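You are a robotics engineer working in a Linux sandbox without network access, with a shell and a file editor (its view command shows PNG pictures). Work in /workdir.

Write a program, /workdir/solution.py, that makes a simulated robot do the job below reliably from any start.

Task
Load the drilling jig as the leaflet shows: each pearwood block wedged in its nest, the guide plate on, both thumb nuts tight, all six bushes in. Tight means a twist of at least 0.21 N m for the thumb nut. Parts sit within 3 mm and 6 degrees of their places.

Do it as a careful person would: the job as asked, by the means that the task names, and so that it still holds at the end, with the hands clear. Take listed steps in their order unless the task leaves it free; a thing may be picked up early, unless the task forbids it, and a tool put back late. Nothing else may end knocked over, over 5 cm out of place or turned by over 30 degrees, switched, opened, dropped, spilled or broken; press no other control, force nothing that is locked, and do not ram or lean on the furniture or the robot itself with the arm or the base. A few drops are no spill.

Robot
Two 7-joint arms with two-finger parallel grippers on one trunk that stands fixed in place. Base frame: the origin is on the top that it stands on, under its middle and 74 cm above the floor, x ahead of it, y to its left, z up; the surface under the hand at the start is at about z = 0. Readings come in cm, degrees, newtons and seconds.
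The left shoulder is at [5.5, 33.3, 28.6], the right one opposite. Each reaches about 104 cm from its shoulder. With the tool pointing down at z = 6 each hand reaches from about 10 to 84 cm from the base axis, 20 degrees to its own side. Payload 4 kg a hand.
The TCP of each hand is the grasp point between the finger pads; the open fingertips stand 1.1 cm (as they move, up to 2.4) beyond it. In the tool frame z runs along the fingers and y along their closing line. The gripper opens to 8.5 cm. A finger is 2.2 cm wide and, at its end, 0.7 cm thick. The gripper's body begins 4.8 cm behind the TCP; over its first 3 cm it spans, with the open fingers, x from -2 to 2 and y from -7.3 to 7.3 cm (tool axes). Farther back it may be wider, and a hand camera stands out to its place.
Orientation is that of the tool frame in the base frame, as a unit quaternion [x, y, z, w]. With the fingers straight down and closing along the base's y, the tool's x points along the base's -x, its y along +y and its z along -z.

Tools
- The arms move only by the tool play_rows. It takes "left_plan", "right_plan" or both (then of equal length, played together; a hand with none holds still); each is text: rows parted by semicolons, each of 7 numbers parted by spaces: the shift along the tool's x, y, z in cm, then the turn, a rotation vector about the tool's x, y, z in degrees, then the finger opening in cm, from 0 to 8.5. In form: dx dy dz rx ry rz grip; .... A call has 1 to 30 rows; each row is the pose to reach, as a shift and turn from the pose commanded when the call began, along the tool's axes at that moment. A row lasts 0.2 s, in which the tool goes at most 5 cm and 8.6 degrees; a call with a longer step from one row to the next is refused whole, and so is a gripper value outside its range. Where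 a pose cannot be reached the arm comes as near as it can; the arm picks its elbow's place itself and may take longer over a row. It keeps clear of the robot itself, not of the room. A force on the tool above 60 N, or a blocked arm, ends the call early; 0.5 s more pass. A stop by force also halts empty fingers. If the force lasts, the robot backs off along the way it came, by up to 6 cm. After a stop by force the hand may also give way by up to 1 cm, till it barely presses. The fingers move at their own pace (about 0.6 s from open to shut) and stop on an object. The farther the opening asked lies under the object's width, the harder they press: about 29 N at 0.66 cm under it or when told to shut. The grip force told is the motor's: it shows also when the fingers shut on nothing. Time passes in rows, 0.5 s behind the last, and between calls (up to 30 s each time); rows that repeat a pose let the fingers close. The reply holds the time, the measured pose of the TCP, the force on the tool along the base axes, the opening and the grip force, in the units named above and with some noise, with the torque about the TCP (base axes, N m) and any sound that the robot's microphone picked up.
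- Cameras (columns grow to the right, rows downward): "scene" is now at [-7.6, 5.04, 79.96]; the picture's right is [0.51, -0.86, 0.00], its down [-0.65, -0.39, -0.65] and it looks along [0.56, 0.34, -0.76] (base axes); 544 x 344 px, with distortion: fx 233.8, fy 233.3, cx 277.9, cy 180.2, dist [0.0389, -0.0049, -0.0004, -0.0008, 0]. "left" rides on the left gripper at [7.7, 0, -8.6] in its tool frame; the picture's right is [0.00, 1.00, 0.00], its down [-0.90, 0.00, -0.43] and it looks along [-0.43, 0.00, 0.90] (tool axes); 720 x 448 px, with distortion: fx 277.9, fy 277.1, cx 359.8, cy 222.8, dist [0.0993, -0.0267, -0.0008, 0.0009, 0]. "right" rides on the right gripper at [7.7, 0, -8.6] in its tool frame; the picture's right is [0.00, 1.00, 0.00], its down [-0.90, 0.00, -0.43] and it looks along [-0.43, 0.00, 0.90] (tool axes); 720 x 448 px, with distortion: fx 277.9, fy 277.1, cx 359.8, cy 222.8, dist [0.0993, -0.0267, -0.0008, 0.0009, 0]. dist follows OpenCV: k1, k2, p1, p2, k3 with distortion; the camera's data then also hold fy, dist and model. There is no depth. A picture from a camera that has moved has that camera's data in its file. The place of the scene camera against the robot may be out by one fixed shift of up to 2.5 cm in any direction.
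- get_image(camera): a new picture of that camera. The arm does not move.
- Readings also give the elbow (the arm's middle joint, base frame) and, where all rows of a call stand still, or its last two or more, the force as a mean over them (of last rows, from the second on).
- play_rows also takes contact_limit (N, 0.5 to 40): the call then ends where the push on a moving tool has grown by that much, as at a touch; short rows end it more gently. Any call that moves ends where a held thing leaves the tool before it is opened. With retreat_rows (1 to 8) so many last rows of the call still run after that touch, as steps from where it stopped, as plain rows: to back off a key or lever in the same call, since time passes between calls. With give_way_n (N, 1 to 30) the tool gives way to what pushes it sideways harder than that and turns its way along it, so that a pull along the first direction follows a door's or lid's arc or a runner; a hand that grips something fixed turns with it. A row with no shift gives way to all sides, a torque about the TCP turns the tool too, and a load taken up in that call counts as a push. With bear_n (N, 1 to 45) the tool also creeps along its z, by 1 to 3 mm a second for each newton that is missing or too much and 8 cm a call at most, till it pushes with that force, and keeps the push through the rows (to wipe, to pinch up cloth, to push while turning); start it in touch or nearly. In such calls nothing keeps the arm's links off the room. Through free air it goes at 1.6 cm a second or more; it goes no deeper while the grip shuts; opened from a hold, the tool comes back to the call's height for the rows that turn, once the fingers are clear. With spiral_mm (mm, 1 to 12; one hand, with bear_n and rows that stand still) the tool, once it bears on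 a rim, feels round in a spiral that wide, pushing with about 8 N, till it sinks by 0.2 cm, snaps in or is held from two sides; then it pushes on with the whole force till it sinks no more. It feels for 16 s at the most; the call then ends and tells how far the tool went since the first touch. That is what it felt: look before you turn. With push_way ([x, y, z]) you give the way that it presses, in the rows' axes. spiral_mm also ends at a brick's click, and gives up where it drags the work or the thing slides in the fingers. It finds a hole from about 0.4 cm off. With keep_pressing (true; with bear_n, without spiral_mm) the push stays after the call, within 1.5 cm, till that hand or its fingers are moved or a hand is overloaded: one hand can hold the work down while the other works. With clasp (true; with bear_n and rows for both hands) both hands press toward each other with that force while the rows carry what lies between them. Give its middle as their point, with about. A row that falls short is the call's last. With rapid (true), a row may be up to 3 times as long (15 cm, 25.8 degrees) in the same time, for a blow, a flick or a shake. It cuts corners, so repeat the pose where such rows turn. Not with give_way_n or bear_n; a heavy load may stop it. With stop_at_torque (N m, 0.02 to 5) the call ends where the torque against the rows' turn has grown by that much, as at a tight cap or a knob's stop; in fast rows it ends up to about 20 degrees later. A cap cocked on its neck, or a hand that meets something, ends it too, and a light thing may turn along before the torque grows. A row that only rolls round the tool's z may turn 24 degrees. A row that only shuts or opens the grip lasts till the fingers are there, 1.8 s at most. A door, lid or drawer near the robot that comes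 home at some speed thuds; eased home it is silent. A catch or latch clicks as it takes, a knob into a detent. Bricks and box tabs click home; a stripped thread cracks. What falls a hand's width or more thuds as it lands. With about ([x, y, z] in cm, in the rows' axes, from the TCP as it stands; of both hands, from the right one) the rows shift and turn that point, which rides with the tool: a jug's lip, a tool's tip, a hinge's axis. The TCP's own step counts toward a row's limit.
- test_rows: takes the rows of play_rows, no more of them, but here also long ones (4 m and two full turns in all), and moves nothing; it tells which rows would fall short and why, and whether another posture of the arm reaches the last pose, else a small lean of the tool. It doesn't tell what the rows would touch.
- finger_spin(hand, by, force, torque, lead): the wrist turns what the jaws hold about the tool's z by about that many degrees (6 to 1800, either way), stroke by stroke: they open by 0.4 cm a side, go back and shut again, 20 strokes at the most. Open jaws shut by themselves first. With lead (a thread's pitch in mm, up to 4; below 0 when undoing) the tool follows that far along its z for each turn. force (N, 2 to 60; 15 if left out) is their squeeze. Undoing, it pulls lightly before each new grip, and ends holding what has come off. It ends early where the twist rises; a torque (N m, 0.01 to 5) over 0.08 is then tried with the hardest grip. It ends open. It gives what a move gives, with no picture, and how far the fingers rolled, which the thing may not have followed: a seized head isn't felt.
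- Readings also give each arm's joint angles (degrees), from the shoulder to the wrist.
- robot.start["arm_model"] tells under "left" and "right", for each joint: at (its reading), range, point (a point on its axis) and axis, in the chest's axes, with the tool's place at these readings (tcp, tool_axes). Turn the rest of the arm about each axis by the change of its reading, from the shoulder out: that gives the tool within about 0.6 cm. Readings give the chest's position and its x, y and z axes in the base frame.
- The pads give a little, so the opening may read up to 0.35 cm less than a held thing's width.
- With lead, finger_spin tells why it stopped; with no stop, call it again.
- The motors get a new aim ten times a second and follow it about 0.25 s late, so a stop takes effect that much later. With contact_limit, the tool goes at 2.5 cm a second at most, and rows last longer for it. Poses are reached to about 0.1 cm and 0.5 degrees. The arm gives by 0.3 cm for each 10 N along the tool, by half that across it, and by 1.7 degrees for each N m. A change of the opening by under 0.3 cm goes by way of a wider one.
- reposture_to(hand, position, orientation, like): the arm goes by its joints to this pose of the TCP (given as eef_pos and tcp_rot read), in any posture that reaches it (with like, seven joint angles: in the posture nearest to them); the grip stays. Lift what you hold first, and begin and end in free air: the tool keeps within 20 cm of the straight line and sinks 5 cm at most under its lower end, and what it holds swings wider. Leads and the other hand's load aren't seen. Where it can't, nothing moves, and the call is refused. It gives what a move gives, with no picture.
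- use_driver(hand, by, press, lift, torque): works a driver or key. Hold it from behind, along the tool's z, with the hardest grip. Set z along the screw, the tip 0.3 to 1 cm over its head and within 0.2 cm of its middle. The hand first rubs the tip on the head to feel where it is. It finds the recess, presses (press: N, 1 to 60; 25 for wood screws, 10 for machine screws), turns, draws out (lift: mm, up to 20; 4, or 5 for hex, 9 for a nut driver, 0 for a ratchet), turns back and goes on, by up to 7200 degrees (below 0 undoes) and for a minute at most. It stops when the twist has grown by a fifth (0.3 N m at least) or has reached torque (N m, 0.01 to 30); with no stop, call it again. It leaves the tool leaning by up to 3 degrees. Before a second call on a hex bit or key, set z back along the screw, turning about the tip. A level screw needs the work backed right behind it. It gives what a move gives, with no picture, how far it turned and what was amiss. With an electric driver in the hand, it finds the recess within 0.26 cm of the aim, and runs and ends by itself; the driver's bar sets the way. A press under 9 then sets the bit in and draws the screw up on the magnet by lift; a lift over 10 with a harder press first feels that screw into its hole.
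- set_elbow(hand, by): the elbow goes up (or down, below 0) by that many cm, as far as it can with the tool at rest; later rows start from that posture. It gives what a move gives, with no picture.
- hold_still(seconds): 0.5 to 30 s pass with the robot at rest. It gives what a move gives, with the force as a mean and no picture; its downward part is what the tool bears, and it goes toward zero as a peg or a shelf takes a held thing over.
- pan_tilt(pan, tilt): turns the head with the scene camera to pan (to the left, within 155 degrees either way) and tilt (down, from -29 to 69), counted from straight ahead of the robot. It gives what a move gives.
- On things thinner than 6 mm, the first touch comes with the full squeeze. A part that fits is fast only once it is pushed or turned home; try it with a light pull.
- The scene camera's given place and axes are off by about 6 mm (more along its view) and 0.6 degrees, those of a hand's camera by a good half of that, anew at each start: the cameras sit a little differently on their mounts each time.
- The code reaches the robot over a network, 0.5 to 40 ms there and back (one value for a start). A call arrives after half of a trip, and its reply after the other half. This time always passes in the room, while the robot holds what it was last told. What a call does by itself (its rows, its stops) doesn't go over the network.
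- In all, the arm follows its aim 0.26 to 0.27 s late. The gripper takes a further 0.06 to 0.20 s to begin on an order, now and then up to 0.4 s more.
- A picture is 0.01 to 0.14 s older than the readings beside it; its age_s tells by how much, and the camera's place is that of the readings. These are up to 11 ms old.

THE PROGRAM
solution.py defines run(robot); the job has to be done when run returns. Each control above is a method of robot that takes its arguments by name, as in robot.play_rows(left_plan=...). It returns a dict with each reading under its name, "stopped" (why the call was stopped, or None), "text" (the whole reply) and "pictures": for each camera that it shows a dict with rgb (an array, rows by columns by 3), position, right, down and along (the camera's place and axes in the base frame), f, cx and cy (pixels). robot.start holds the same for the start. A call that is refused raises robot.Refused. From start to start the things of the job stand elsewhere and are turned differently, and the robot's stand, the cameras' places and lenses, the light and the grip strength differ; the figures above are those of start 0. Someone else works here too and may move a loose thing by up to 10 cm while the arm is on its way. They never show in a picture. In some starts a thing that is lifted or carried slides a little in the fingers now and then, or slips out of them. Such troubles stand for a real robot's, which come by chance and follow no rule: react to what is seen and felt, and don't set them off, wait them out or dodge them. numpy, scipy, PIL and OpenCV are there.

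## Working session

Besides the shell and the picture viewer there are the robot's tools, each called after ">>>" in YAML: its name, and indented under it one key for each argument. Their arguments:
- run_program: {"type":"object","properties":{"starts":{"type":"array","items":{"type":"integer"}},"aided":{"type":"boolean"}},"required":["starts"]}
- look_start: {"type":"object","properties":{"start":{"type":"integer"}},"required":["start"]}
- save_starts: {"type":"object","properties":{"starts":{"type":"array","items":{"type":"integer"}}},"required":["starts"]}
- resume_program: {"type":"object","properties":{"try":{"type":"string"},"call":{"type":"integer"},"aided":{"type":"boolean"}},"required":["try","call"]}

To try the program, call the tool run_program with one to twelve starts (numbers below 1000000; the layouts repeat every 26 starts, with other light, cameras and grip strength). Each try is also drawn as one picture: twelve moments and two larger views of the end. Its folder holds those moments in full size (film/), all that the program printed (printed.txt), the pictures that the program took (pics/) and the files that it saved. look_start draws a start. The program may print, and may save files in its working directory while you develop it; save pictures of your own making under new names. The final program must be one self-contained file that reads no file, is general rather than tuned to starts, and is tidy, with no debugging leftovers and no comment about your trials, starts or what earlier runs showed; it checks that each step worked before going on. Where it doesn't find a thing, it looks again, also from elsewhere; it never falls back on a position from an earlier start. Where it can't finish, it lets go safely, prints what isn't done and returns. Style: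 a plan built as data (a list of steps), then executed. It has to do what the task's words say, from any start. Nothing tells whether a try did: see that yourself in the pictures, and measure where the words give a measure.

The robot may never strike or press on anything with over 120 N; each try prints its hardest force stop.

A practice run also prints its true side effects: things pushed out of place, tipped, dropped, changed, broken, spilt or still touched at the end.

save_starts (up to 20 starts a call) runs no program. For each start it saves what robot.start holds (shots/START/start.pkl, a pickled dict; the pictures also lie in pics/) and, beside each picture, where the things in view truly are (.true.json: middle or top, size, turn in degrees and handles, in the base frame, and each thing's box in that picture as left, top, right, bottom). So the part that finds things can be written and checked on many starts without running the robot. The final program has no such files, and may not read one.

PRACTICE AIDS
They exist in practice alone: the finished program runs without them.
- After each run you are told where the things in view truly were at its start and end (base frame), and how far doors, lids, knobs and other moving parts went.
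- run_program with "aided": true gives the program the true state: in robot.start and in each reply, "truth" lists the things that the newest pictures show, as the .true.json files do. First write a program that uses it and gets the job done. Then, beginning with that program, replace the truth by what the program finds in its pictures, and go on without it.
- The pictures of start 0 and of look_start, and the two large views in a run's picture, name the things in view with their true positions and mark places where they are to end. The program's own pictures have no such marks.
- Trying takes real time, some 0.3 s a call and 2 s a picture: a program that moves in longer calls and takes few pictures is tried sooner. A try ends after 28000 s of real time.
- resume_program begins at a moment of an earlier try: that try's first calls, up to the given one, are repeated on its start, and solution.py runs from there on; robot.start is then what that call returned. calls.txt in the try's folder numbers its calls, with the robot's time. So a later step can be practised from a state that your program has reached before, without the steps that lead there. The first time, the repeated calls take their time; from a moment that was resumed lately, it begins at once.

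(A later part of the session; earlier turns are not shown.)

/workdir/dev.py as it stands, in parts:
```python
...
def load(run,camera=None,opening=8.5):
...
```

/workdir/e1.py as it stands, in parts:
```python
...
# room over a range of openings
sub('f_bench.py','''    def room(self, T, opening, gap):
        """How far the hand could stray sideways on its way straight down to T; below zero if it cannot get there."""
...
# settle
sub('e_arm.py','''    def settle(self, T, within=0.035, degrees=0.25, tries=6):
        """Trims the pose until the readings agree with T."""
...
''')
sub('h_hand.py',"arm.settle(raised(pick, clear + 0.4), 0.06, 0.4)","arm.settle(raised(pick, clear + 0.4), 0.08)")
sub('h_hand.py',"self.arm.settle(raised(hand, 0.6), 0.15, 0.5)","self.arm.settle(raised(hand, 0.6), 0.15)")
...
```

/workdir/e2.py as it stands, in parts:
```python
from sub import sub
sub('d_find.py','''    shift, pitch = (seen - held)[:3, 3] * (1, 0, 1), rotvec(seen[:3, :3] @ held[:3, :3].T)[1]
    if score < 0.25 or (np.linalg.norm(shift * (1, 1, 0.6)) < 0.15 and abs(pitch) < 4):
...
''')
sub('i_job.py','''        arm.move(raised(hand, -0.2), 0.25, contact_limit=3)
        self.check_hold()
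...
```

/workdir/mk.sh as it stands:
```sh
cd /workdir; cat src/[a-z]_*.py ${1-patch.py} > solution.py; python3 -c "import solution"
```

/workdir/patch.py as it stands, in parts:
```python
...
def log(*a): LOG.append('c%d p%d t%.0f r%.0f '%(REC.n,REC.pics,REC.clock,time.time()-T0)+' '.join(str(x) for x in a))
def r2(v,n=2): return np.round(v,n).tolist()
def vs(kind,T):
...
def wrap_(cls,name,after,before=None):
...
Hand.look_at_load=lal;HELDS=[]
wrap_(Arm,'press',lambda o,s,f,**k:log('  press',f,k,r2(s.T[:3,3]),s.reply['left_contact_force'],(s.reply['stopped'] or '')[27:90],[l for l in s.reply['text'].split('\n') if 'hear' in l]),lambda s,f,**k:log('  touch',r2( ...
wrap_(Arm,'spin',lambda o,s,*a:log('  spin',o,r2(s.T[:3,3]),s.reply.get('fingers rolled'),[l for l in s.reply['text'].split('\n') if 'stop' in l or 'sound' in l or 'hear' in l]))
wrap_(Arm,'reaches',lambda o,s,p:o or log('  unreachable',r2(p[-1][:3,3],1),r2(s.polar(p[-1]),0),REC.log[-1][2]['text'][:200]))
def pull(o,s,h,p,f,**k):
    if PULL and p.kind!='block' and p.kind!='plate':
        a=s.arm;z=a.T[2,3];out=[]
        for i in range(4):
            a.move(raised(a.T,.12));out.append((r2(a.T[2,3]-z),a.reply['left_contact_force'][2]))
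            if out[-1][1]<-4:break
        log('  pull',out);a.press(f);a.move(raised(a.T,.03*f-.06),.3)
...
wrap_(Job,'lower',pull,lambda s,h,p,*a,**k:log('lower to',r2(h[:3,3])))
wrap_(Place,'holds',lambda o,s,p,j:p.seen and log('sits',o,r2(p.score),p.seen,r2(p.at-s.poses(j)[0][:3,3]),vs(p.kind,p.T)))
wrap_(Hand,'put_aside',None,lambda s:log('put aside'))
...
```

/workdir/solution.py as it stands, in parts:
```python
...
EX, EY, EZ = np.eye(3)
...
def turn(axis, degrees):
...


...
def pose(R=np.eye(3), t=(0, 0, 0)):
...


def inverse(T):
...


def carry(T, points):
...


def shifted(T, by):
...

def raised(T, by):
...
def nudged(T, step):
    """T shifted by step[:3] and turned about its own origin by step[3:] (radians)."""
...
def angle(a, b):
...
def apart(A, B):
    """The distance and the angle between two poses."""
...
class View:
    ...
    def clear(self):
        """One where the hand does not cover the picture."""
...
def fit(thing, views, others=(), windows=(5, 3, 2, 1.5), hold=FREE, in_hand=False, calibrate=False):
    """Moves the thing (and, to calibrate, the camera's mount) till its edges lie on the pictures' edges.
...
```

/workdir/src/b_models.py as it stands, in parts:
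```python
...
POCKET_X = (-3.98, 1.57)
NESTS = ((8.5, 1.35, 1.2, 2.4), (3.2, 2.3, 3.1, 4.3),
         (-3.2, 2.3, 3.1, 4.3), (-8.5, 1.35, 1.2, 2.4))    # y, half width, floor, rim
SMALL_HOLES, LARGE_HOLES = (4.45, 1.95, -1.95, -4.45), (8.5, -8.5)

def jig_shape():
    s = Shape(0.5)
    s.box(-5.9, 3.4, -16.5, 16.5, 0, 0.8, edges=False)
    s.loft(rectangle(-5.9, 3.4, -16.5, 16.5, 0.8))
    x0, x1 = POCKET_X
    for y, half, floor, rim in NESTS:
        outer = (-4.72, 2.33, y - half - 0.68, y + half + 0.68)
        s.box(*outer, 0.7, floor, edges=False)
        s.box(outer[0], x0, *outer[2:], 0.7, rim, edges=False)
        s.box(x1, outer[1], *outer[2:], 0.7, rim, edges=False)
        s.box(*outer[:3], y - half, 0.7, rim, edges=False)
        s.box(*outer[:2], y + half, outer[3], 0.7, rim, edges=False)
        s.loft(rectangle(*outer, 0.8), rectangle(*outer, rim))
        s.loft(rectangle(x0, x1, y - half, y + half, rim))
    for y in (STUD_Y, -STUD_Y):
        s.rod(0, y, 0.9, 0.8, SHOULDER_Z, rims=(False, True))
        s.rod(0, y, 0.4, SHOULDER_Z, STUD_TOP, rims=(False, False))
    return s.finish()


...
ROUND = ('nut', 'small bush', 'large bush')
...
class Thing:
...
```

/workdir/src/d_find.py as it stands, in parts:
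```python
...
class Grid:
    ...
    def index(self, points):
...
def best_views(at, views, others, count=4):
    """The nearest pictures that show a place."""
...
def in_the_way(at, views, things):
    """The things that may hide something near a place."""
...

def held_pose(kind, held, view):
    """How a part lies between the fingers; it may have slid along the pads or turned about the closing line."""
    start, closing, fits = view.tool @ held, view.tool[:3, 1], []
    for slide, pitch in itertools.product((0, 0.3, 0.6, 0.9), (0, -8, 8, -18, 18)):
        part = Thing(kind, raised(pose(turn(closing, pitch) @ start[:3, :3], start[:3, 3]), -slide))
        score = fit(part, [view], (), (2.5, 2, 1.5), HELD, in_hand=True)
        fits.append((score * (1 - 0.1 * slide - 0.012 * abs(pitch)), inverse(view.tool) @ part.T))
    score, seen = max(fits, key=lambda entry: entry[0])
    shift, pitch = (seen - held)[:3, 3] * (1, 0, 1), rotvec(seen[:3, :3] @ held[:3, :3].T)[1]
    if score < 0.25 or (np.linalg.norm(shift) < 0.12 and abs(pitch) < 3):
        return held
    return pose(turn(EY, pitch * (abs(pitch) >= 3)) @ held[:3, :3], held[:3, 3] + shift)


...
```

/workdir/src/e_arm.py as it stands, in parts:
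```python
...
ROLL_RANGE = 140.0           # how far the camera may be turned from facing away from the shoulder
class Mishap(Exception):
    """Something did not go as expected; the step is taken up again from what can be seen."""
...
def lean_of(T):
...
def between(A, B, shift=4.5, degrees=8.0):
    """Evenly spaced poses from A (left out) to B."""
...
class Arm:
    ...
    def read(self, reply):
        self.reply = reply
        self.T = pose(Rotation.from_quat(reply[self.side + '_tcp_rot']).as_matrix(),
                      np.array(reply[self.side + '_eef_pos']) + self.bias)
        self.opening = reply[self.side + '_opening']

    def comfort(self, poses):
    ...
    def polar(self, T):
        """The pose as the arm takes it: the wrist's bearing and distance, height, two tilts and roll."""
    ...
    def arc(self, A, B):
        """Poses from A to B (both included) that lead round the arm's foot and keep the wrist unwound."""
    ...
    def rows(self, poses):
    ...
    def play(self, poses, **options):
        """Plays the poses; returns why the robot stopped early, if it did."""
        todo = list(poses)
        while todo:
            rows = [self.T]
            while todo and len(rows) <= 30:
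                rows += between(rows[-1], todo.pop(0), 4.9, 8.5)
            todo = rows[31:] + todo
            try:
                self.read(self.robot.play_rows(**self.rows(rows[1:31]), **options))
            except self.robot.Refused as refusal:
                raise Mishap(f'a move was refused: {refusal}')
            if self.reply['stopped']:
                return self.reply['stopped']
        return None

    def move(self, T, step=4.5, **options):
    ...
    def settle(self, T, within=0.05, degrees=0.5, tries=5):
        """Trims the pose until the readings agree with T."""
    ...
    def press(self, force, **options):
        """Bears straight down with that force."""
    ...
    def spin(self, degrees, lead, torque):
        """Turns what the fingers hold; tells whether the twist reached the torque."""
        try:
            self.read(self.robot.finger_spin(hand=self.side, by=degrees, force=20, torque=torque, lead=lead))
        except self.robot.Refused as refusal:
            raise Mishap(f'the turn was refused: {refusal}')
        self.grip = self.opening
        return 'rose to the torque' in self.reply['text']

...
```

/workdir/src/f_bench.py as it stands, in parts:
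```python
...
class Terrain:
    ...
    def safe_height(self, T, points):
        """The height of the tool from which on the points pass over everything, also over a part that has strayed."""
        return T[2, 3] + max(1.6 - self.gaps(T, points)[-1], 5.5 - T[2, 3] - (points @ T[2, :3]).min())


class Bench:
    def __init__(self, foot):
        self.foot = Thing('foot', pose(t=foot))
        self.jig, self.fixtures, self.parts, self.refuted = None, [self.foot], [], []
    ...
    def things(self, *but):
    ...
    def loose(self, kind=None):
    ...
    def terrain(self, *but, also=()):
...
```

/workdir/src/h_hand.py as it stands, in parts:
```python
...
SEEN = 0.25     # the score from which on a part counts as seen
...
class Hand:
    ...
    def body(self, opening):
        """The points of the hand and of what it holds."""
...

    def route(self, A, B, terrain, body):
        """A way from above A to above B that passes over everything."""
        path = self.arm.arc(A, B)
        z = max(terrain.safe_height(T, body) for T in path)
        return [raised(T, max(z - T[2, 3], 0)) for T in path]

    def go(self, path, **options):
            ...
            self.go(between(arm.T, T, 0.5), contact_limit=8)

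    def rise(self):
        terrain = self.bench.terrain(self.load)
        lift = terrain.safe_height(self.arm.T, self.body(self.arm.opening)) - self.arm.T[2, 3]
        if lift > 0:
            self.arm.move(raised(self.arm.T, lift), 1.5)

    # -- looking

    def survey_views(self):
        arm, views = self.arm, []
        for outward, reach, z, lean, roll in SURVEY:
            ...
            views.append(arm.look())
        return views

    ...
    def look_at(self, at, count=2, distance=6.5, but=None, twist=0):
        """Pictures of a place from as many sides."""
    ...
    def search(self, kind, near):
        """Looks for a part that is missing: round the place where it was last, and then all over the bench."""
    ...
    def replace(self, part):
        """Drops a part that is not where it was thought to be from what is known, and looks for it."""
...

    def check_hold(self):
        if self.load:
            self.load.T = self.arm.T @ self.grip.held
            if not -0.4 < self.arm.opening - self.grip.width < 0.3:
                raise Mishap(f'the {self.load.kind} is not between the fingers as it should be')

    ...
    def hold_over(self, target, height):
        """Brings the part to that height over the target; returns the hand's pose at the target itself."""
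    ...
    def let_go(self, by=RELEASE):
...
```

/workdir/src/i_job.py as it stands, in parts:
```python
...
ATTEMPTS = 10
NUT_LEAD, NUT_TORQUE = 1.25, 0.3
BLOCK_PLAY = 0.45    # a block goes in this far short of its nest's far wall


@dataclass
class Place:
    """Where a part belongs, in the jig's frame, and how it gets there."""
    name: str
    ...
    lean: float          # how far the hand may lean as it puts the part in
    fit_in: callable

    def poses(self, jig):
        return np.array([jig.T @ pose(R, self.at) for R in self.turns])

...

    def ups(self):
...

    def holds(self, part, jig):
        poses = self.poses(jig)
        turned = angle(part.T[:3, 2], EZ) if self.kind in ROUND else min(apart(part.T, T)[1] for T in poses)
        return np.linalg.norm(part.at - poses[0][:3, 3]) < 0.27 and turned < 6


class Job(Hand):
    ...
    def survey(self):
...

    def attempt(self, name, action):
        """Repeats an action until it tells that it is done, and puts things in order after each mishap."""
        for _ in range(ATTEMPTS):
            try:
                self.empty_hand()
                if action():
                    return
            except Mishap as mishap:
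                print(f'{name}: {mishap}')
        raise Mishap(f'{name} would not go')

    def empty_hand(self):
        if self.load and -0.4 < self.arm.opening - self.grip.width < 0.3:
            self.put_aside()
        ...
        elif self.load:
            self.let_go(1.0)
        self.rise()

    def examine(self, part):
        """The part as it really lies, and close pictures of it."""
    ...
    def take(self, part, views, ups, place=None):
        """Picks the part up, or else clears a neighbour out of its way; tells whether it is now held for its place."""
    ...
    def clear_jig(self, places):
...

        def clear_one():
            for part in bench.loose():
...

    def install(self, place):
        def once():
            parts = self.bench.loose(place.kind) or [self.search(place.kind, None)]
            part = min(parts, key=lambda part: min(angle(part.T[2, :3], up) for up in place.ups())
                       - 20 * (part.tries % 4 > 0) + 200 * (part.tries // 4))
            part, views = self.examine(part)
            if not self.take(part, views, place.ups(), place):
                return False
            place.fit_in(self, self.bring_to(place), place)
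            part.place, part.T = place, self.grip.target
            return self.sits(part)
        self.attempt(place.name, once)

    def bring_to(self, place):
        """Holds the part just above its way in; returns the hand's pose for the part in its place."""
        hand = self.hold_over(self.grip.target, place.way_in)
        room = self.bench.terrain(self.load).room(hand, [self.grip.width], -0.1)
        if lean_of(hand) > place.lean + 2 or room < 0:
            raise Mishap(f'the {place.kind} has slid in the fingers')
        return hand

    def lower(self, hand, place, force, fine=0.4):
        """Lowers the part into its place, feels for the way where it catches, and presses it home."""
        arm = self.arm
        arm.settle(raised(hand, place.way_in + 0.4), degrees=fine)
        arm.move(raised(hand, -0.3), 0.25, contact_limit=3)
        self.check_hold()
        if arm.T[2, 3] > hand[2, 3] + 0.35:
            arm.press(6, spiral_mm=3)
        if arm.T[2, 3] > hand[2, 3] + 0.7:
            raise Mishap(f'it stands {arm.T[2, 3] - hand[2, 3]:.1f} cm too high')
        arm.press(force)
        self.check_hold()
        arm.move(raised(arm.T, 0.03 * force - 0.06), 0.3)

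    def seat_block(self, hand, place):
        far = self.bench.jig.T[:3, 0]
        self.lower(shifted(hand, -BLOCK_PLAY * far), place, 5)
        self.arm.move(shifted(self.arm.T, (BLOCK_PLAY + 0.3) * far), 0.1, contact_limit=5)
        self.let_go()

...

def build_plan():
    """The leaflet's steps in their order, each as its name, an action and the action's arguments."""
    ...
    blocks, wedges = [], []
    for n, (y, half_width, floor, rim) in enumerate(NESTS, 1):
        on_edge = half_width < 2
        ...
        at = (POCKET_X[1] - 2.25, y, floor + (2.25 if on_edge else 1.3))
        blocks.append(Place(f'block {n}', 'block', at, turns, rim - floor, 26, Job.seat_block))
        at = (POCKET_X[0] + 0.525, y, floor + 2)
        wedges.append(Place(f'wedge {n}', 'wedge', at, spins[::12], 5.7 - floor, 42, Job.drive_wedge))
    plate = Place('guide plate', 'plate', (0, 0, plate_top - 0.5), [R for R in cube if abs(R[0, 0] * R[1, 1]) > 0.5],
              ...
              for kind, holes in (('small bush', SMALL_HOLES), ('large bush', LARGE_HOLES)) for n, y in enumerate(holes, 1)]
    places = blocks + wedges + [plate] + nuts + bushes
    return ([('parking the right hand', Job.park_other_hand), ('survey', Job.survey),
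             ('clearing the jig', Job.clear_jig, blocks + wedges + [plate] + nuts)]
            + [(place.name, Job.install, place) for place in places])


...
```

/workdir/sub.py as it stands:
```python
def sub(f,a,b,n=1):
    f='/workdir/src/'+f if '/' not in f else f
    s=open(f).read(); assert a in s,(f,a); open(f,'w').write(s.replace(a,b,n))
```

View /workdir/v/a.png

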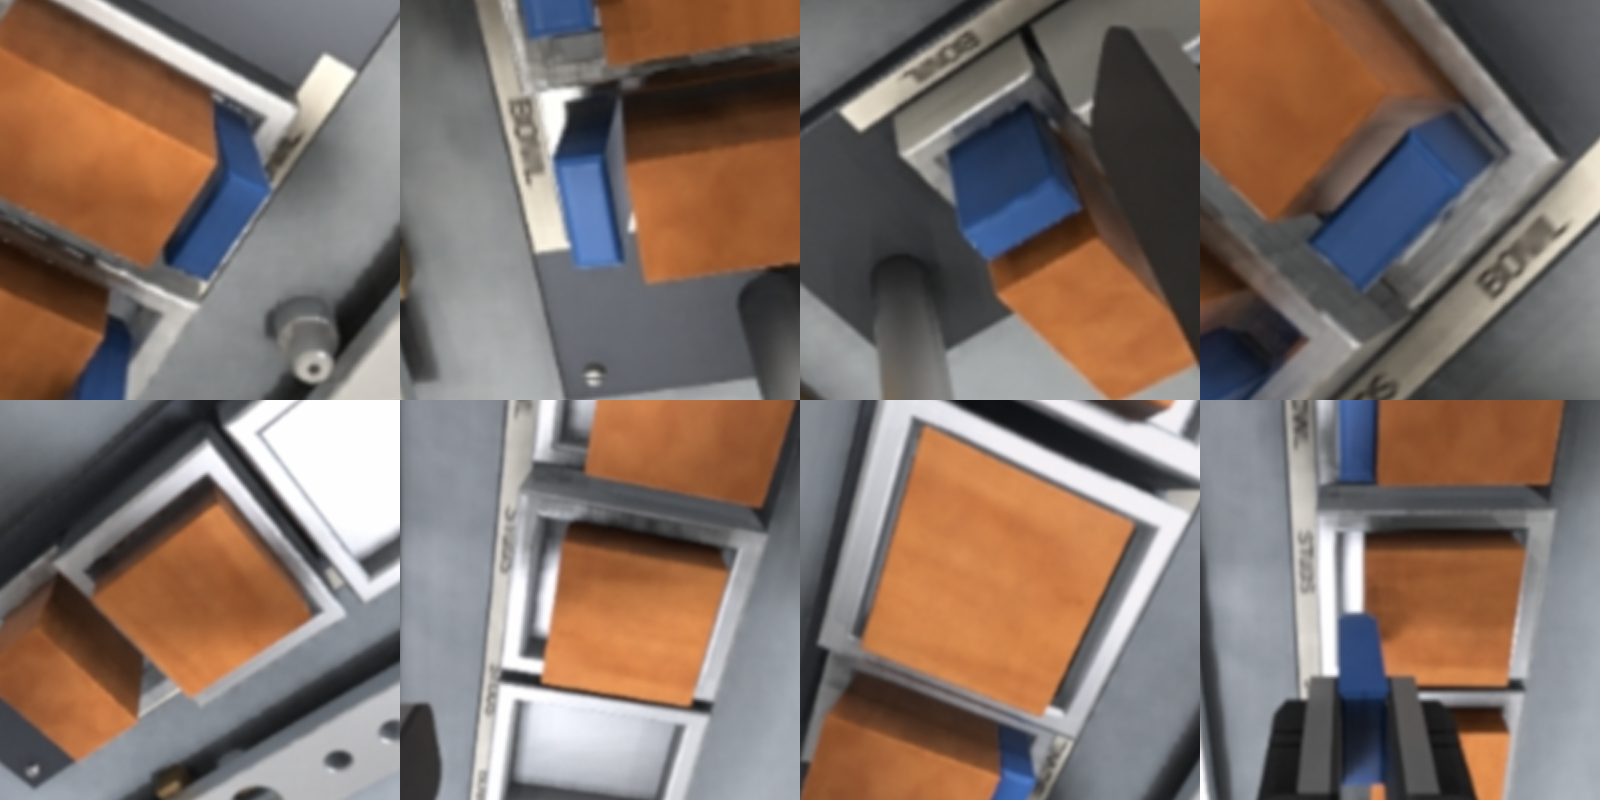

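```bash
cd /workdir; cat > e3.py <<'E'
from sub import sub
import re
sub('d_find.py',"fits.append((score * (1 - 0.1 * slide - 0.012 * abs(pitch)), inverse(view.tool) @ part.T))","fits.append((score * (0.8 if slide or pitch else 1), inverse(view.tool) @ part.T))")
sub('d_find.py',"""    if score < 0.25 or (np.linalg.norm(shift) < 0.12 and abs(pitch) < 3):
        return held
    return pose(turn(EY, pitch * (abs(pitch) >= 3))""","""    if score < 0.25 or (np.linalg.norm(shift) < 0.2 and abs(pitch) < 4):
        return held
    return pose(turn(EY, pitch * (abs(pitch) >= 4))""")
sub('e_arm.py',"""        self.opening = reply[self.side + '_opening']
""","""        self.opening, self.joints = reply[self.side + '_opening'], reply[self.side + '_joint angles']

    def call(self, control, **arguments):
        try:
            self.read(getattr(self.robot, control)(**arguments))
        except self.robot.Refused as refusal:
            raise Mishap(f'{control} was refused: {refusal}')
        return self.reply['stopped']
""")
sub('e_arm.py',"""            try:
                self.read(self.robot.play_rows(**self.rows(rows[1:31]), **options))
            except self.robot.Refused as refusal:
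                raise Mishap(f'a move was refused: {refusal}')
            if self.reply['stopped']:
                return self.reply['stopped']
""","""            if self.call('play_rows', **self.rows(rows[1:31]), **options):
                return self.reply['stopped']
""")
sub('e_arm.py',"""        try:
            self.read(self.robot.finger_spin(hand=self.side, by=degrees, force=20, torque=torque, lead=lead))
        except self.robot.Refused as refusal:
            raise Mishap(f'the turn was refused: {refusal}')
""","""        self.call('finger_spin', hand=self.side, by=degrees, force=20, torque=torque, lead=lead)
""")
sub('h_hand.py','''    def route(self, A, B, terrain, body):
        """A way from above A to above B that passes over everything."""
        path = self.arm.arc(A, B)
        z = max(terrain.safe_height(T, body) for T in path)
        return [raised(T, max(z - T[2, 3], 0)) for T in path]
''','''    def route(self, A, B, terrain, body):
        """A way from above A to above B that passes over everything."""
        return terrain.above(self.arm.arc(A, B), body)
''')
sub('f_bench.py','''5.5 - T[2, 3] - (points @ T[2, :3]).min())
''','''5.5 - T[2, 3] - (points @ T[2, :3]).min())

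    def above(self, path, points):
        z = max(self.safe_height(T, points) for T in path)
        return [raised(T, max(z - T[2, 3], 0)) for T in path]
''')
sub('h_hand.py','''    # -- looking
''','''    def relax(self):
        """Lifts the empty hand clear, unwinds its wrist and lets the elbow rise."""
        arm = self.arm
        self.rise()
        if abs(arm.joints[6]) > 120 or abs(arm.polar(arm.T)[5]) > ROLL_RANGE:
            turns = [arm.T @ pose(turn(EZ, -roll)) for roll in np.linspace(0, arm.joints[6], 22)]
            arm.play(self.bench.terrain().above(turns, self.body(arm.opening)))
        if abs(arm.joints[2]) > 30:
            arm.call('set_elbow', hand=arm.side, by=25)

    # -- looking
''')
sub('h_hand.py','''    def check_hold(self):
        if self.load:
            self.load.T = self.arm.T @ self.grip.held
            if not -0.4 < self.arm.opening - self.grip.width < 0.3:
''','''    def holding(self):
        return -0.5 < self.arm.opening - self.grip.width < 0.3

    def check_hold(self):
        if self.load:
            self.load.T = self.arm.T @ self.grip.held
            if not self.holding():
''')
s=open('src/i_job.py').read()
a=s.index('    def install(self, place):');b=s.index('def build_plan')
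s=s[:a]+'''    def install(self, place):
        def once(again):
            if again and place.against:
                self.confirm(place.against)
            parts = self.bench.loose(place.kind) or [self.search(place.kind, None)]
            part = min(parts, key=lambda part: min(angle(part.T[2, :3], up) for up in place.ups())
                       - 20 * (part.tries % 4 > 0) + 200 * (part.tries // 4))
            part, views = self.examine(part)
            if place.holds(part, self.bench.jig):
                part.place = place
                return True
            if not self.take(part, views, place.ups(), place):
                return False
            place.fit_in(self, self.bring_to(place), place)
            part.place, part.T = place, self.grip.target
            return self.sits(part)
        self.attempt(place.name, once)

    def bring_to(self, place):
        """Holds the part just above its way in; returns the hand's pose for the part in its place."""
        hand = self.hold_over(self.grip.target, place.way_in)
        room = self.bench.terrain(self.load).room(hand, [self.grip.width], -0.1)
        if lean_of(hand) > place.lean + 2 or room < 0:
            raise Mishap(f'the {place.kind} has slid in the fingers')
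        return hand

    def sink(self, hand, start, degrees=0.4):
        """Lowers the part from that height until it meets something; returns how high the hand then stands."""
        self.arm.settle(raised(hand, start), degrees=degrees)
        self.arm.move(raised(hand, -0.3), 0.25, contact_limit=3)
        self.check_hold()
        return self.arm.T[2, 3] - hand[2, 3]

    def lower(self, hand, start, degrees=0.4):
        """Lowers the part into its place, and feels for the way where it catches."""
        if self.sink(hand, start, degrees) > 0.35:
            self.arm.press(6, spiral_mm=3)
            self.check_hold()
        if self.arm.T[2, 3] > hand[2, 3] + 0.7:
            raise Mishap(f'it stands {self.arm.T[2, 3] - hand[2, 3]:.1f} cm too high')

    def push_home(self, force):
        self.arm.press(force)
        self.check_hold()
        self.arm.move(raised(self.arm.T, GIVE * force - 0.06), 0.3)
        self.let_go()

    def seat_block(self, hand, place):
        far = self.bench.jig.T[:3, 0]
        self.lower(shifted(hand, -PLAY * far), place.way_in + 0.4)
        self.arm.move(shifted(self.arm.T, (PLAY + 0.5) * far + 0.04 * EZ), 0.1, contact_limit=12)
        self.push_home(6)

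    def drive_wedge(self, hand, place):
        """The wedge comes down beside the block, closes up to it, and is driven in along its face."""
        arm, far = self.arm, self.bench.jig.T[:3, 0]
        beside = shifted(hand, -PLAY * far)
        arm.settle(raised(beside, place.way_in + 0.4), 0.08)
        self.go(between(arm.T, raised(beside, NEST_DEPTH + 0.5), 0.3), contact_limit=3)
        self.lower(hand, NEST_DEPTH + 0.4)
        arm.move(shifted(arm.T, 0.6 * far + 0.04 * EZ), 0.1, contact_limit=4)
        self.push_home(22)

    def lay_plate(self, hand, place):
        self.lower(hand, place.way_in + 0.4, degrees=0.2)
        self.push_home(10)

    def push_bush(self, hand, place):
        self.lower(hand, place.way_in + 0.4)
        self.push_home(12)

    def tighten_nut(self, hand, place):
        arm = self.arm
        if self.sink(hand, place.way_in + 0.4) > THREAD + 0.12:
            arm.press(6, spiral_mm=3)
        else:
            arm.press(5)
        self.check_hold()
        part, self.load = self.load, None
        for _ in range(8):
            tight = arm.spin(720, NUT_LEAD, NUT_TORQUE)
            part.T = self.grip.target
            arm.settle(pose(arm.T[:3, :3], hand[:3, 3]), 0.1, 1)
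            if tight:
                break
        tight = tight and arm.spin(60, NUT_LEAD, NUT_TORQUE)
        self.relax()
        if not tight:
            raise Mishap('the nut does not come tight')

    def shows_in_place(self, part, views):
        others = in_the_way(part.at, views, self.bench.things(part))
        seen = refit(part, views, others)
        return seen.score > SEEN and part.place.holds(seen, self.bench.jig)

    def sits(self, part):
        """Looks whether a part is in its place; if it is not, it counts as loose again."""
        aims = [carry(part.T, y * EY) for y in (-9, 9)] if part.kind == 'plate' else [part.at + 0.5 * EZ]
        views = []
        for twist in (0, 10):
            views += [view for at in aims for view in self.look_at(at, 2, but=part, twist=twist)]
            if self.shows_in_place(part, views):
                return True
        print(f'{part.place.name} is not in its place')
        part.place = None
        return False

    def confirm(self, place, views=()):
        """Puts a part right that has been disturbed since it went in."""
        parts = [part for part in self.bench.parts if part.place is place]
        if not any(self.shows_in_place(part, best_views(part.at, views, [])) or self.sits(part) for part in parts):
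            self.install(place)

    def check(self, places):
        def once(_):
            views = [view for y in (9, 0, -9) for view in self.look_at(carry(self.bench.jig.T, (-1.5, y, 6.5)), 2)]
            for place in places:
                self.confirm(place, views)
            return True
        self.attempt('the check', once, 2)

    def finish(self):
        try:
            self.empty_hand()
        except Mishap as mishap:
            print(f'Letting go: {mishap}')
        self.arm.move(raised(self.arm.T, max(25 - self.arm.T[2, 3], 0)))


'''+s[b:]
open('src/i_job.py','w').write(s)
sub('i_job.py',"BLOCK_PLAY = 0.45    # a block goes in this far short of its nest's far wall","""THREAD = 0.7    # how far above its place a nut takes the thread
PLAY = 0.35     # blocks and wedges come down this far short of what they are to lie against
GIVE = 0.03     # how far the arm gives for each newton""")
sub('i_job.py',"@dataclass\nclass Place","@dataclass(eq=False)\nclass Place")
sub('i_job.py',"    fit_in: callable\n","    fit_in: callable\n    against: 'Place' = None\n")
sub('i_job.py',"""        turned = angle(part.T[:3, 2], EZ) if self.kind in ROUND else min(apart(part.T, T)[1] for T in poses)
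        return np.linalg.norm(part.at - poses[0][:3, 3]) < 0.27 and turned < 6
""","""        square = angle(part.T[:3, 2], EZ) < 10 if self.kind in ROUND else min(apart(part.T, T)[1] for T in poses) < 5
        return square and np.linalg.norm(part.at - poses[0][:3, 3]) < 0.24
""")
sub('i_job.py','''    def attempt(self, name, action):
        """Repeats an action until it tells that it is done, and puts things in order after each mishap."""
        for _ in range(ATTEMPTS):
            try:
                self.empty_hand()
                if action():
                    return
            except Mishap as mishap:
                print(f'{name}: {mishap}')
''','''    def attempt(self, name, action, attempts=ATTEMPTS):
        """Repeats an action until it tells that it is done, and puts things in order after each mishap."""
        again = False
        for n in range(attempts):
            if n % 3 == 0:
                self.arm.shunned.clear()
            try:
                self.empty_hand()
                self.relax()
                if action(again):
                    return
                again = False
            except Mishap as mishap:
                print(f'{name}: {mishap}')
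                again = True
''')
sub('i_job.py',"if self.load and -0.4 < self.arm.opening - self.grip.width < 0.3:","if self.load and self.holding():")
sub('i_job.py',"""            self.let_go(1.0)
        self.rise()
""","""            self.let_go(1.0)
""")
sub('i_job.py',"def clear_one():","def clear_one(_):")
sub('i_job.py',"""    for n, (y, half_width, floor, rim) in enumerate(NESTS, 1):""","""    for n, (y, half_width, floor) in enumerate(NESTS, 1):""")
sub('i_job.py',"turns, rim - floor, 26, Job.seat_block","turns, NEST_DEPTH, 26, Job.seat_block")
sub('i_job.py',"5.7 - floor, 42, Job.drive_wedge","BLOCK_TOP - floor, 42, Job.drive_wedge, blocks[-1]")
sub('i_job.py',"""    places = blocks + wedges + [plate] + nuts + bushes
    return ([('parking the right hand', Job.park_other_hand), ('survey', Job.survey),
             ('clearing the jig', Job.clear_jig, blocks + wedges + [plate] + nuts)]
            + [(place.name, Job.install, place) for place in places])
""","""    return [('parking the right hand', Job.park_other_hand),
            ('survey', Job.survey),
            ('clearing the jig', Job.clear_jig, blocks + wedges + [plate] + nuts),
            *((place.name, Job.install, place) for place in blocks + wedges),
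            ('checking the nests', Job.check, blocks + wedges),
            *((place.name, Job.install, place) for place in [plate] + nuts + bushes),
            ('last check', Job.check, bushes)]
""")
sub('b_models.py','''NESTS = ((8.5, 1.35, 1.2, 2.4), (3.2, 2.3, 3.1, 4.3),
         (-3.2, 2.3, 3.1, 4.3), (-8.5, 1.35, 1.2, 2.4))    # y, half width, floor, rim
''','''NESTS = ((8.5, 1.35, 1.2), (3.2, 2.3, 3.1), (-3.2, 2.3, 3.1), (-8.5, 1.35, 1.2))    # y, half width, floor
NEST_DEPTH, BLOCK_TOP = 1.2, 5.7
''')
sub('b_models.py','''    for y, half, floor, rim in NESTS:
        outer = (-4.72, 2.33, y - half - 0.68, y + half + 0.68)
''','''    for y, half, floor in NESTS:
        outer, rim = (-4.72, 2.33, y - half - 0.68, y + half + 0.68), floor + NEST_DEPTH
''')
sub('d_find.py','''def held_pose(''','''def refit(part, views, others):
    """The pose near the given one that suits the pictures best, also if the part is a little shifted or tipped."""
    steps = np.diag([0.35, 0.35, 0.35, 0.12, 0.12, 0])[:3 if part.kind == 'plate' else 5]
    fits = [Thing(part.kind, nudged(part.T, step)) for step in (np.zeros(6), *steps, *-steps)]
    for guess in fits:
        fit(guess, views, others, (3, 2, 1.5, 1.5))
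    return max(fits, key=lambda guess: guess.score * (1.05 if guess is fits[0] else 1))


def held_pose(''')
s=open('patch.py').read()
a=s.index('def pull(');b=s.index("wrap_(Place,'holds'")
s=s[:a]+'''def pull(s,f):
    if PULL and s.load.kind not in ('block','plate') and s.load.kind not in PULLED:
        PULLED.append(s.load.kind)
        a=s.arm;a.press(42);a.move(raised(a.T,1.1),.3);z=a.T[2,3];out=[]
        for i in range(5):
            a.move(raised(a.T,.12));out.append((r2(a.T[2,3]-z),a.reply['left_contact_force'][2]))
            if out[-1][1]<-4:break
        log('  pull',out)
PULL=True;PULLED=[]
wrap_(Job,'push_home',None,pull)
wrap_(Job,'sink',lambda o,s,h,*a,**k:log('sink',r2((s.arm.T-h)[:3,3])))
wrap_(Hand,'let_go',None,lambda s,*a:log('let go',r2((s.arm.T@s.grip.held-s.grip.target)[:3,3])))
wrap_(Arm,'call',lambda o,s,c,**k:c=='set_elbow' and log('  elbow',s.joints))
wrap_(Job,'check',None,lambda s,p:log('== check'))
'''+s[b:]
s=s.replace(",lambda s,f,**k:log('  touch',r2(s.T[:3,3])))",")")
s=s.replace("log('  press',f,k,r2(s.T[:3,3]),","(k or s.reply['stopped']) and log('  press',f,k,r2(s.T[:3,3]),")
s=s.replace("log('sits',o,r2(p.score),p.seen,r2(p.at-s.poses(j)[0][:3,3]),vs(p.kind,p.T))","log('sits',s.name,o,r2(p.score),p.seen,r2(p.at-s.poses(j)[0][:3,3]),'t%.0f'%(angle(p.T[:3,2],EZ) if p.kind in ROUND else min(apart(p.T,T)[1] for T in s.poses(j))),vs(p.kind,p.T))")
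open('patch.py','w').write(s)
E
python3 e3.py; sh mk.sh; sed -n '/def survey(self)/,/def attempt/p' src/i_job.py; python3 -m pyflakes solution.py 2>&1 | head
```

```text
    def survey(self):
        bench, views = self.bench, self.survey_views()
        self.arm.camera.bench = np.median(np.vstack([view.rgb[20:240:8, 20:700:8].reshape(-1, 3) for view in views]), 0)
        bench.find_jig(views)
        bench.take_stock(views)
        close = [view for y in (9, 0, -9) for view in self.look_at(carry(bench.jig.T, (-1, y, 4)), 3, but=bench.jig)]
        fit(bench.jig, close + views[::3], bench.parts, (4, 3, 2, 1.5, 1.5, 1.5), ON_BENCH, calibrate=True)
        for view in views:
            view.update()
        bench.fixtures, bench.parts = [bench.foot, bench.jig], []
        bench.take_stock(views + close[1::3])

    def attempt(self, name, action, attempts=ATTEMPTS):
python3.13: No module named pyflakes
```

```bash
cd /workdir; python3 - <<'E'
from sub import sub
sub('i_job.py','''    def survey(self):
        bench, views''','''    def survey(self):
        self.attempt('the survey', lambda _: self.survey_once() or True, 3)

    def survey_once(self):
        bench, views''')
E
sh mk.sh
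```

```text
(no output)
```

>>> run_program:
  starts: [0,3,12,14]
  aided: true

```text
start 0: the program ran to its end; ended at 1948 s after 1236 calls; force stops 0; side effects: none; picture: runs/013_start0/film.png
truly, at the start (base frame, cm): pearwood block middle [27.4, 86.3, 2.3], turned -5.0 degrees; locking wedge middle [25.9, 71.6, 1.2], turned 90.0 degrees; pearwood block middle [42.1, 68.5, 1.3], turned 177.0 degrees; locking wedge middle [25.9, 66.1, 1.3], turned -90.0 degrees; pearwood block middle [38.9, 98.8, 1.3], turned 15.0 degrees; locking wedge middle [36.6, 75.0, 2.0], turned -156.0 degrees; pearwood block middle [20.3, 76.2, 2.3], turned -80.0 degrees; locking wedge middle [37.7, 83.8, 2.0], turned -32.0 degrees; guide plate middle [22.1, 56.0, 1.7], turned -90.0 degrees; small drill bush middle [16.3, 35.4, 1.1], turned 14.0 degrees; small drill bush middle [46.9, 50.2, 1.1], turned 132.0 degrees; small drill bush middle [24.9, 51.2, 1.1], turned -13.0 degrees; small drill bush middle [36.4, 24.8, 1.1], turned 59.0 degrees; large drill bush middle [41.7, 49.4, 1.1], turned 103.0 degrees; large drill bush middle [46.4, 54.8, 1.1], turned 164.0 degrees; thumb nut middle [26.0, 34.2, 2.6], turned -89.0 degrees
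truly, at the end (base frame, cm): pearwood block middle [33.0, 47.5, 3.5], turned 0.0 degrees; locking wedge middle [30.3, 47.5, 3.2], turned 90.0 degrees; pearwood block middle [33.1, 59.2, 4.4], turned 180.0 degrees; locking wedge middle [30.3, 52.9, 5.1], turned 90.0 degrees; pearwood block middle [33.1, 52.8, 4.4], turned -90.0 degrees; locking wedge middle [30.2, 64.6, 3.2], turned -90.0 degrees; pearwood block middle [33.1, 64.5, 3.5], turned 150.0 degrees; locking wedge middle [30.3, 59.2, 5.1], turned 90.0 degrees; guide plate middle [33.8, 56.0, 6.5], turned -90.0 degrees; small drill bush middle [15.4, 73.9, 0.8], turned 179.0 degrees; large drill bush middle [41.7, 49.4, 1.1], turned 103.0 degrees; large drill bush middle [46.4, 54.8, 1.1], turned 164.0 degrees; thumb nut middle [33.8, 42.0, 7.7], turned -98.0 degrees; thumb nut middle [33.8, 70.0, 7.7], turned 31.0 degrees; holly pipe stem middle [30.9, -31.5, 0.5], turned 9.0 degrees; redheart pipe stem middle [31.6, -38.0, 0.5], turned -5.0 degrees
Stopped: small bush 4 would not go. Not done: small bush 4, large bush 1, large bush 2, last check
calls 1236 pics 220 clock 1948 real 2365

start 3: the program ran to its end; ended at 3063 s after 2075 calls; force stops 0; side effects: none; picture: runs/013_start3/film.png
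truly, at the start (base frame, cm): pearwood block middle [36.2, 79.2, 2.3], turned 4.0 degrees; locking wedge middle [10.0, 53.1, 2.0], turned 47.0 degrees; pearwood block middle [33.2, 95.4, 1.3], turned 93.0 degrees; locking wedge middle [17.0, 83.5, 2.0], turned -12.0 degrees; pearwood block middle [6.3, 74.2, 1.3], turned 82.0 degrees; locking wedge middle [18.6, 65.1, 2.0], turned 57.0 degrees; pearwood block middle [34.5, 70.9, 2.3], turned -38.0 degrees; locking wedge middle [15.1, 51.5, 2.0], turned -64.0 degrees; guide plate middle [22.1, 46.0, 1.7], turned -90.0 degrees; small drill bush middle [39.8, 41.4, 1.1], turned -168.0 degrees; small drill bush middle [25.1, 27.1, 1.1], turned 149.0 degrees; small drill bush middle [41.6, 19.9, 1.1], turned -136.0 degrees; small drill bush middle [48.8, 26.7, 1.1], turned 38.0 degrees; large drill bush middle [13.5, 19.9, 1.1], turned 177.0 degrees; large drill bush middle [41.3, 51.0, 1.1], turned 154.0 degrees; thumb nut middle [35.1, 23.3, 2.8], turned -91.0 degrees
truly, at the end (base frame, cm): pearwood block middle [33.0, 37.5, 3.5], turned -127.0 degrees; locking wedge middle [30.3, 42.8, 5.1], turned 90.0 degrees; pearwood block middle [33.1, 49.2, 4.4], turned 0.0 degrees; locking wedge middle [30.3, 37.6, 3.2], turned -90.0 degrees; pearwood block middle [33.1, 54.5, 3.5], turned -92.0 degrees; locking wedge middle [30.3, 54.5, 3.2], turned 90.0 degrees; pearwood block middle [33.0, 42.8, 4.4], turned 180.0 degrees; locking wedge middle [30.3, 49.4, 5.1], turned -90.0 degrees; guide plate middle [33.8, 46.0, 6.5], turned -90.0 degrees; large drill bush middle [33.8, 54.5, 7.0], turned -14.0 degrees; large drill bush middle [27.0, 69.5, 1.4], turned 149.0 degrees; thumb nut middle [33.8, 32.0, 7.7], turned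 -117.0 degrees; thumb nut middle [33.8, 60.0, 7.7], turned -46.0 degrees; holly pipe stem middle [30.9, -41.5, 0.5], turned 9.0 degrees; wax cake middle [22.8, -41.0, 1.5], turned -4.0 degrees; leaflet middle [55.6, 54.1, 13.3], turned -90.0 degrees
block 1: the block is not between the fingers as it should be
block 1: the block is not between the fingers as it should be
block 1: a place cannot be looked at
small bush 1: the arm fell short
large bush 1 is not in its place
large bush 1: a large bush is nowhere to be seen
large bush 1: stopped in row 3 (left hand): the force on the tool changed by as much as was asked; the commanded pose now lies on the row's line, as far along as the tool got
large bush 1: stopped in row 4 (left hand): the force on the tool changed by as much as was asked; the commanded pose now lies on the row's line, as far along as the tool got
large bush 1: it stands 1.3 cm too high
large bush 1: it stands 0.9 cm too high
large bush 1: it stands 0.7 cm too high
large bush 1: it stands 1.3 cm too high
large bush 2: a large bush is nowhere to be seen
large bush 2: a large bush is nowhere to be seen
large bush 2: the large bush is not between the fingers as it should be
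Stopped: large bush 2 would not go. Not done: large bush 2, last check
calls 2075 pics 416 clock 3063 real 3940

start 12: the program ran to its end; ended at 2185 s after 1365 calls; force stops 0; side effects: none; picture: runs/013_start12/film.png
truly, at the start (base frame, cm): pearwood block middle [18.2, 75.1, 2.3], turned -43.0 degrees; locking wedge middle [45.5, 59.6, 2.0], turned -41.0 degrees; pearwood block middle [11.2, 83.2, 1.3], turned -76.0 degrees; locking wedge middle [32.3, 83.6, 2.0], turned 150.0 degrees; pearwood block middle [10.7, 65.0, 1.3], turned -33.0 degrees; locking wedge middle [23.5, 68.1, 2.0], turned -14.0 degrees; pearwood block middle [40.5, 66.0, 2.3], turned -21.0 degrees; guide plate middle [22.1, 46.0, 1.7], turned -90.0 degrees; small drill bush middle [46.0, 48.4, 1.1], turned 154.0 degrees; small drill bush middle [46.7, 28.9, 1.1], turned -73.0 degrees; small drill bush middle [16.5, 31.0, 1.1], turned -82.0 degrees; small drill bush middle [50.8, 19.3, 1.1], turned 173.0 degrees; large drill bush middle [34.6, 28.2, 1.3], turned -4.0 degrees; large drill bush middle [15.6, 44.0, 1.1], turned -27.0 degrees; thumb nut middle [34.9, 23.6, 2.6], turned -87.0 degrees; thumb nut middle [36.7, 18.5, 3.0], turned -90.0 degrees
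truly, at the end (base frame, cm): pearwood block middle [33.1, 54.5, 3.5], turned 30.0 degrees; locking wedge middle [30.3, 49.2, 5.1], turned 90.0 degrees; pearwood block middle [33.0, 49.2, 4.4], turned 180.0 degrees; locking wedge middle [30.2, 42.7, 5.1], turned 90.0 degrees; pearwood block middle [33.0, 42.8, 4.4], turned -90.0 degrees; locking wedge middle [30.3, 37.5, 3.2], turned -90.0 degrees; pearwood block middle [33.0, 37.5, 3.5], turned -5.0 degrees; locking wedge middle [30.3, 54.6, 3.2], turned -90.0 degrees; guide plate middle [33.8, 46.1, 6.5], turned -90.0 degrees; small drill bush middle [33.8, 44.1, 7.0], turned 153.0 degrees; small drill bush middle [33.8, 50.5, 7.0], turned -43.0 degrees; small drill bush middle [33.8, 48.0, 7.0], turned -82.0 degrees; large drill bush middle [34.6, 28.2, 1.3], turned -4.0 degrees; thumb nut middle [33.8, 32.0, 7.7], turned -117.0 degrees; thumb nut middle [33.8, 60.0, 7.7], turned -47.0 degrees; leaflet middle [60.9, 47.8, 13.3], turned -87.0 degrees
block 4: the block has moved
small bush 1: the small bush is not between the fingers as it should be
small bush 1: a small bush is nowhere to be seen
small bush 4: a small bush is nowhere to be seen
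small bush 4: a small bush is nowhere to be seen
small bush 4: a small bush is nowhere to be seen
small bush 4: a small bush is nowhere to be seen
small bush 4: a small bush is nowhere to be seen
small bush 4: the arm fell short
small bush 4: a small bush is nowhere to be seen
small bush 4: a small bush is nowhere to be seen
small bush 4: a small bush is nowhere to be seen
small bush 4: a small bush is nowhere to be seen
Stopped: small bush 4 would not go. Not done: small bush 4, large bush 1, large bush 2, last check
calls 1365 pics 404 clock 2185 real 2820

start 14: the program ran to its end; ended at 1976 s after 1265 calls; force stops 0; side effects: none; picture: runs/013_start14/film.png
truly, at the start (base frame, cm): pearwood block middle [23.1, 74.0, 2.3], turned -27.0 degrees; locking wedge middle [28.5, 67.0, 1.2], turned 100.0 degrees; pearwood block middle [42.0, 73.3, 1.3], turned 31.0 degrees; locking wedge middle [11.3, 71.1, 2.0], turned 118.0 degrees; pearwood block middle [35.4, 92.4, 1.3], turned 93.0 degrees; locking wedge middle [25.2, 67.5, 2.0], turned -23.0 degrees; pearwood block middle [38.9, 67.0, 2.3], turned -73.0 degrees; locking wedge middle [33.4, 58.1, 2.8], turned 177.0 degrees; guide plate middle [22.1, 46.0, 1.7], turned -90.0 degrees; small drill bush middle [42.1, 48.5, 1.1], turned -131.0 degrees; small drill bush middle [41.5, 19.5, 1.1], turned -132.0 degrees; small drill bush middle [39.5, 13.1, 0.8], turned -5.0 degrees; small drill bush middle [42.4, 34.0, 1.1], turned 139.0 degrees; large drill bush middle [44.9, 39.3, 1.1], turned 109.0 degrees; large drill bush middle [10.2, 41.3, 1.1], turned -129.0 degrees; thumb nut middle [24.3, 21.6, 2.6], turned -121.0 degrees
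truly, at the end (base frame, cm): locking wedge middle [30.3, 37.5, 3.2], turned 90.0 degrees; pearwood block middle [33.0, 42.8, 4.4], turned 0.0 degrees; locking wedge middle [30.3, 49.2, 5.1], turned 90.0 degrees; pearwood block middle [33.0, 49.1, 4.4], turned 0.0 degrees; locking wedge middle [30.3, 42.8, 5.1], turned 90.0 degrees; pearwood block middle [33.0, 37.5, 3.5], turned -25.0 degrees; guide plate middle [33.8, 46.0, 6.5], turned -90.0 degrees; small drill bush middle [33.8, 48.0, 7.0], turned -27.0 degrees; small drill bush middle [43.6, 10.6, 0.8], turned -120.0 degrees; large drill bush middle [45.1, 39.4, 1.1], turned 112.0 degrees; thumb nut middle [33.8, 32.0, 7.7], turned 177.0 degrees; holly pipe bowl middle [33.5, 9.5, 1.8], turned -10.0 degrees; boxwood pipe bowl middle [32.0, 3.0, 1.8], turned -6.0 degrees; purpleheart pipe bowl middle [24.5, 9.5, 1.8], turned 7.0 degrees; ebony pipe bowl middle [23.5, 3.0, 1.8], turned 2.0 degrees; holly pipe stem middle [30.9, -41.5, 0.5], turned 9.0 degrees
thumb nut 1: the nut is not between the fingers as it should be
small bush 2: the small bush is not between the fingers as it should be
Stopped: small bush 3 would not go. Not done: small bush 3, small bush 4, large bush 1, large bush 2, last check
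calls 1265 pics 220 clock 1976 real 2465
```

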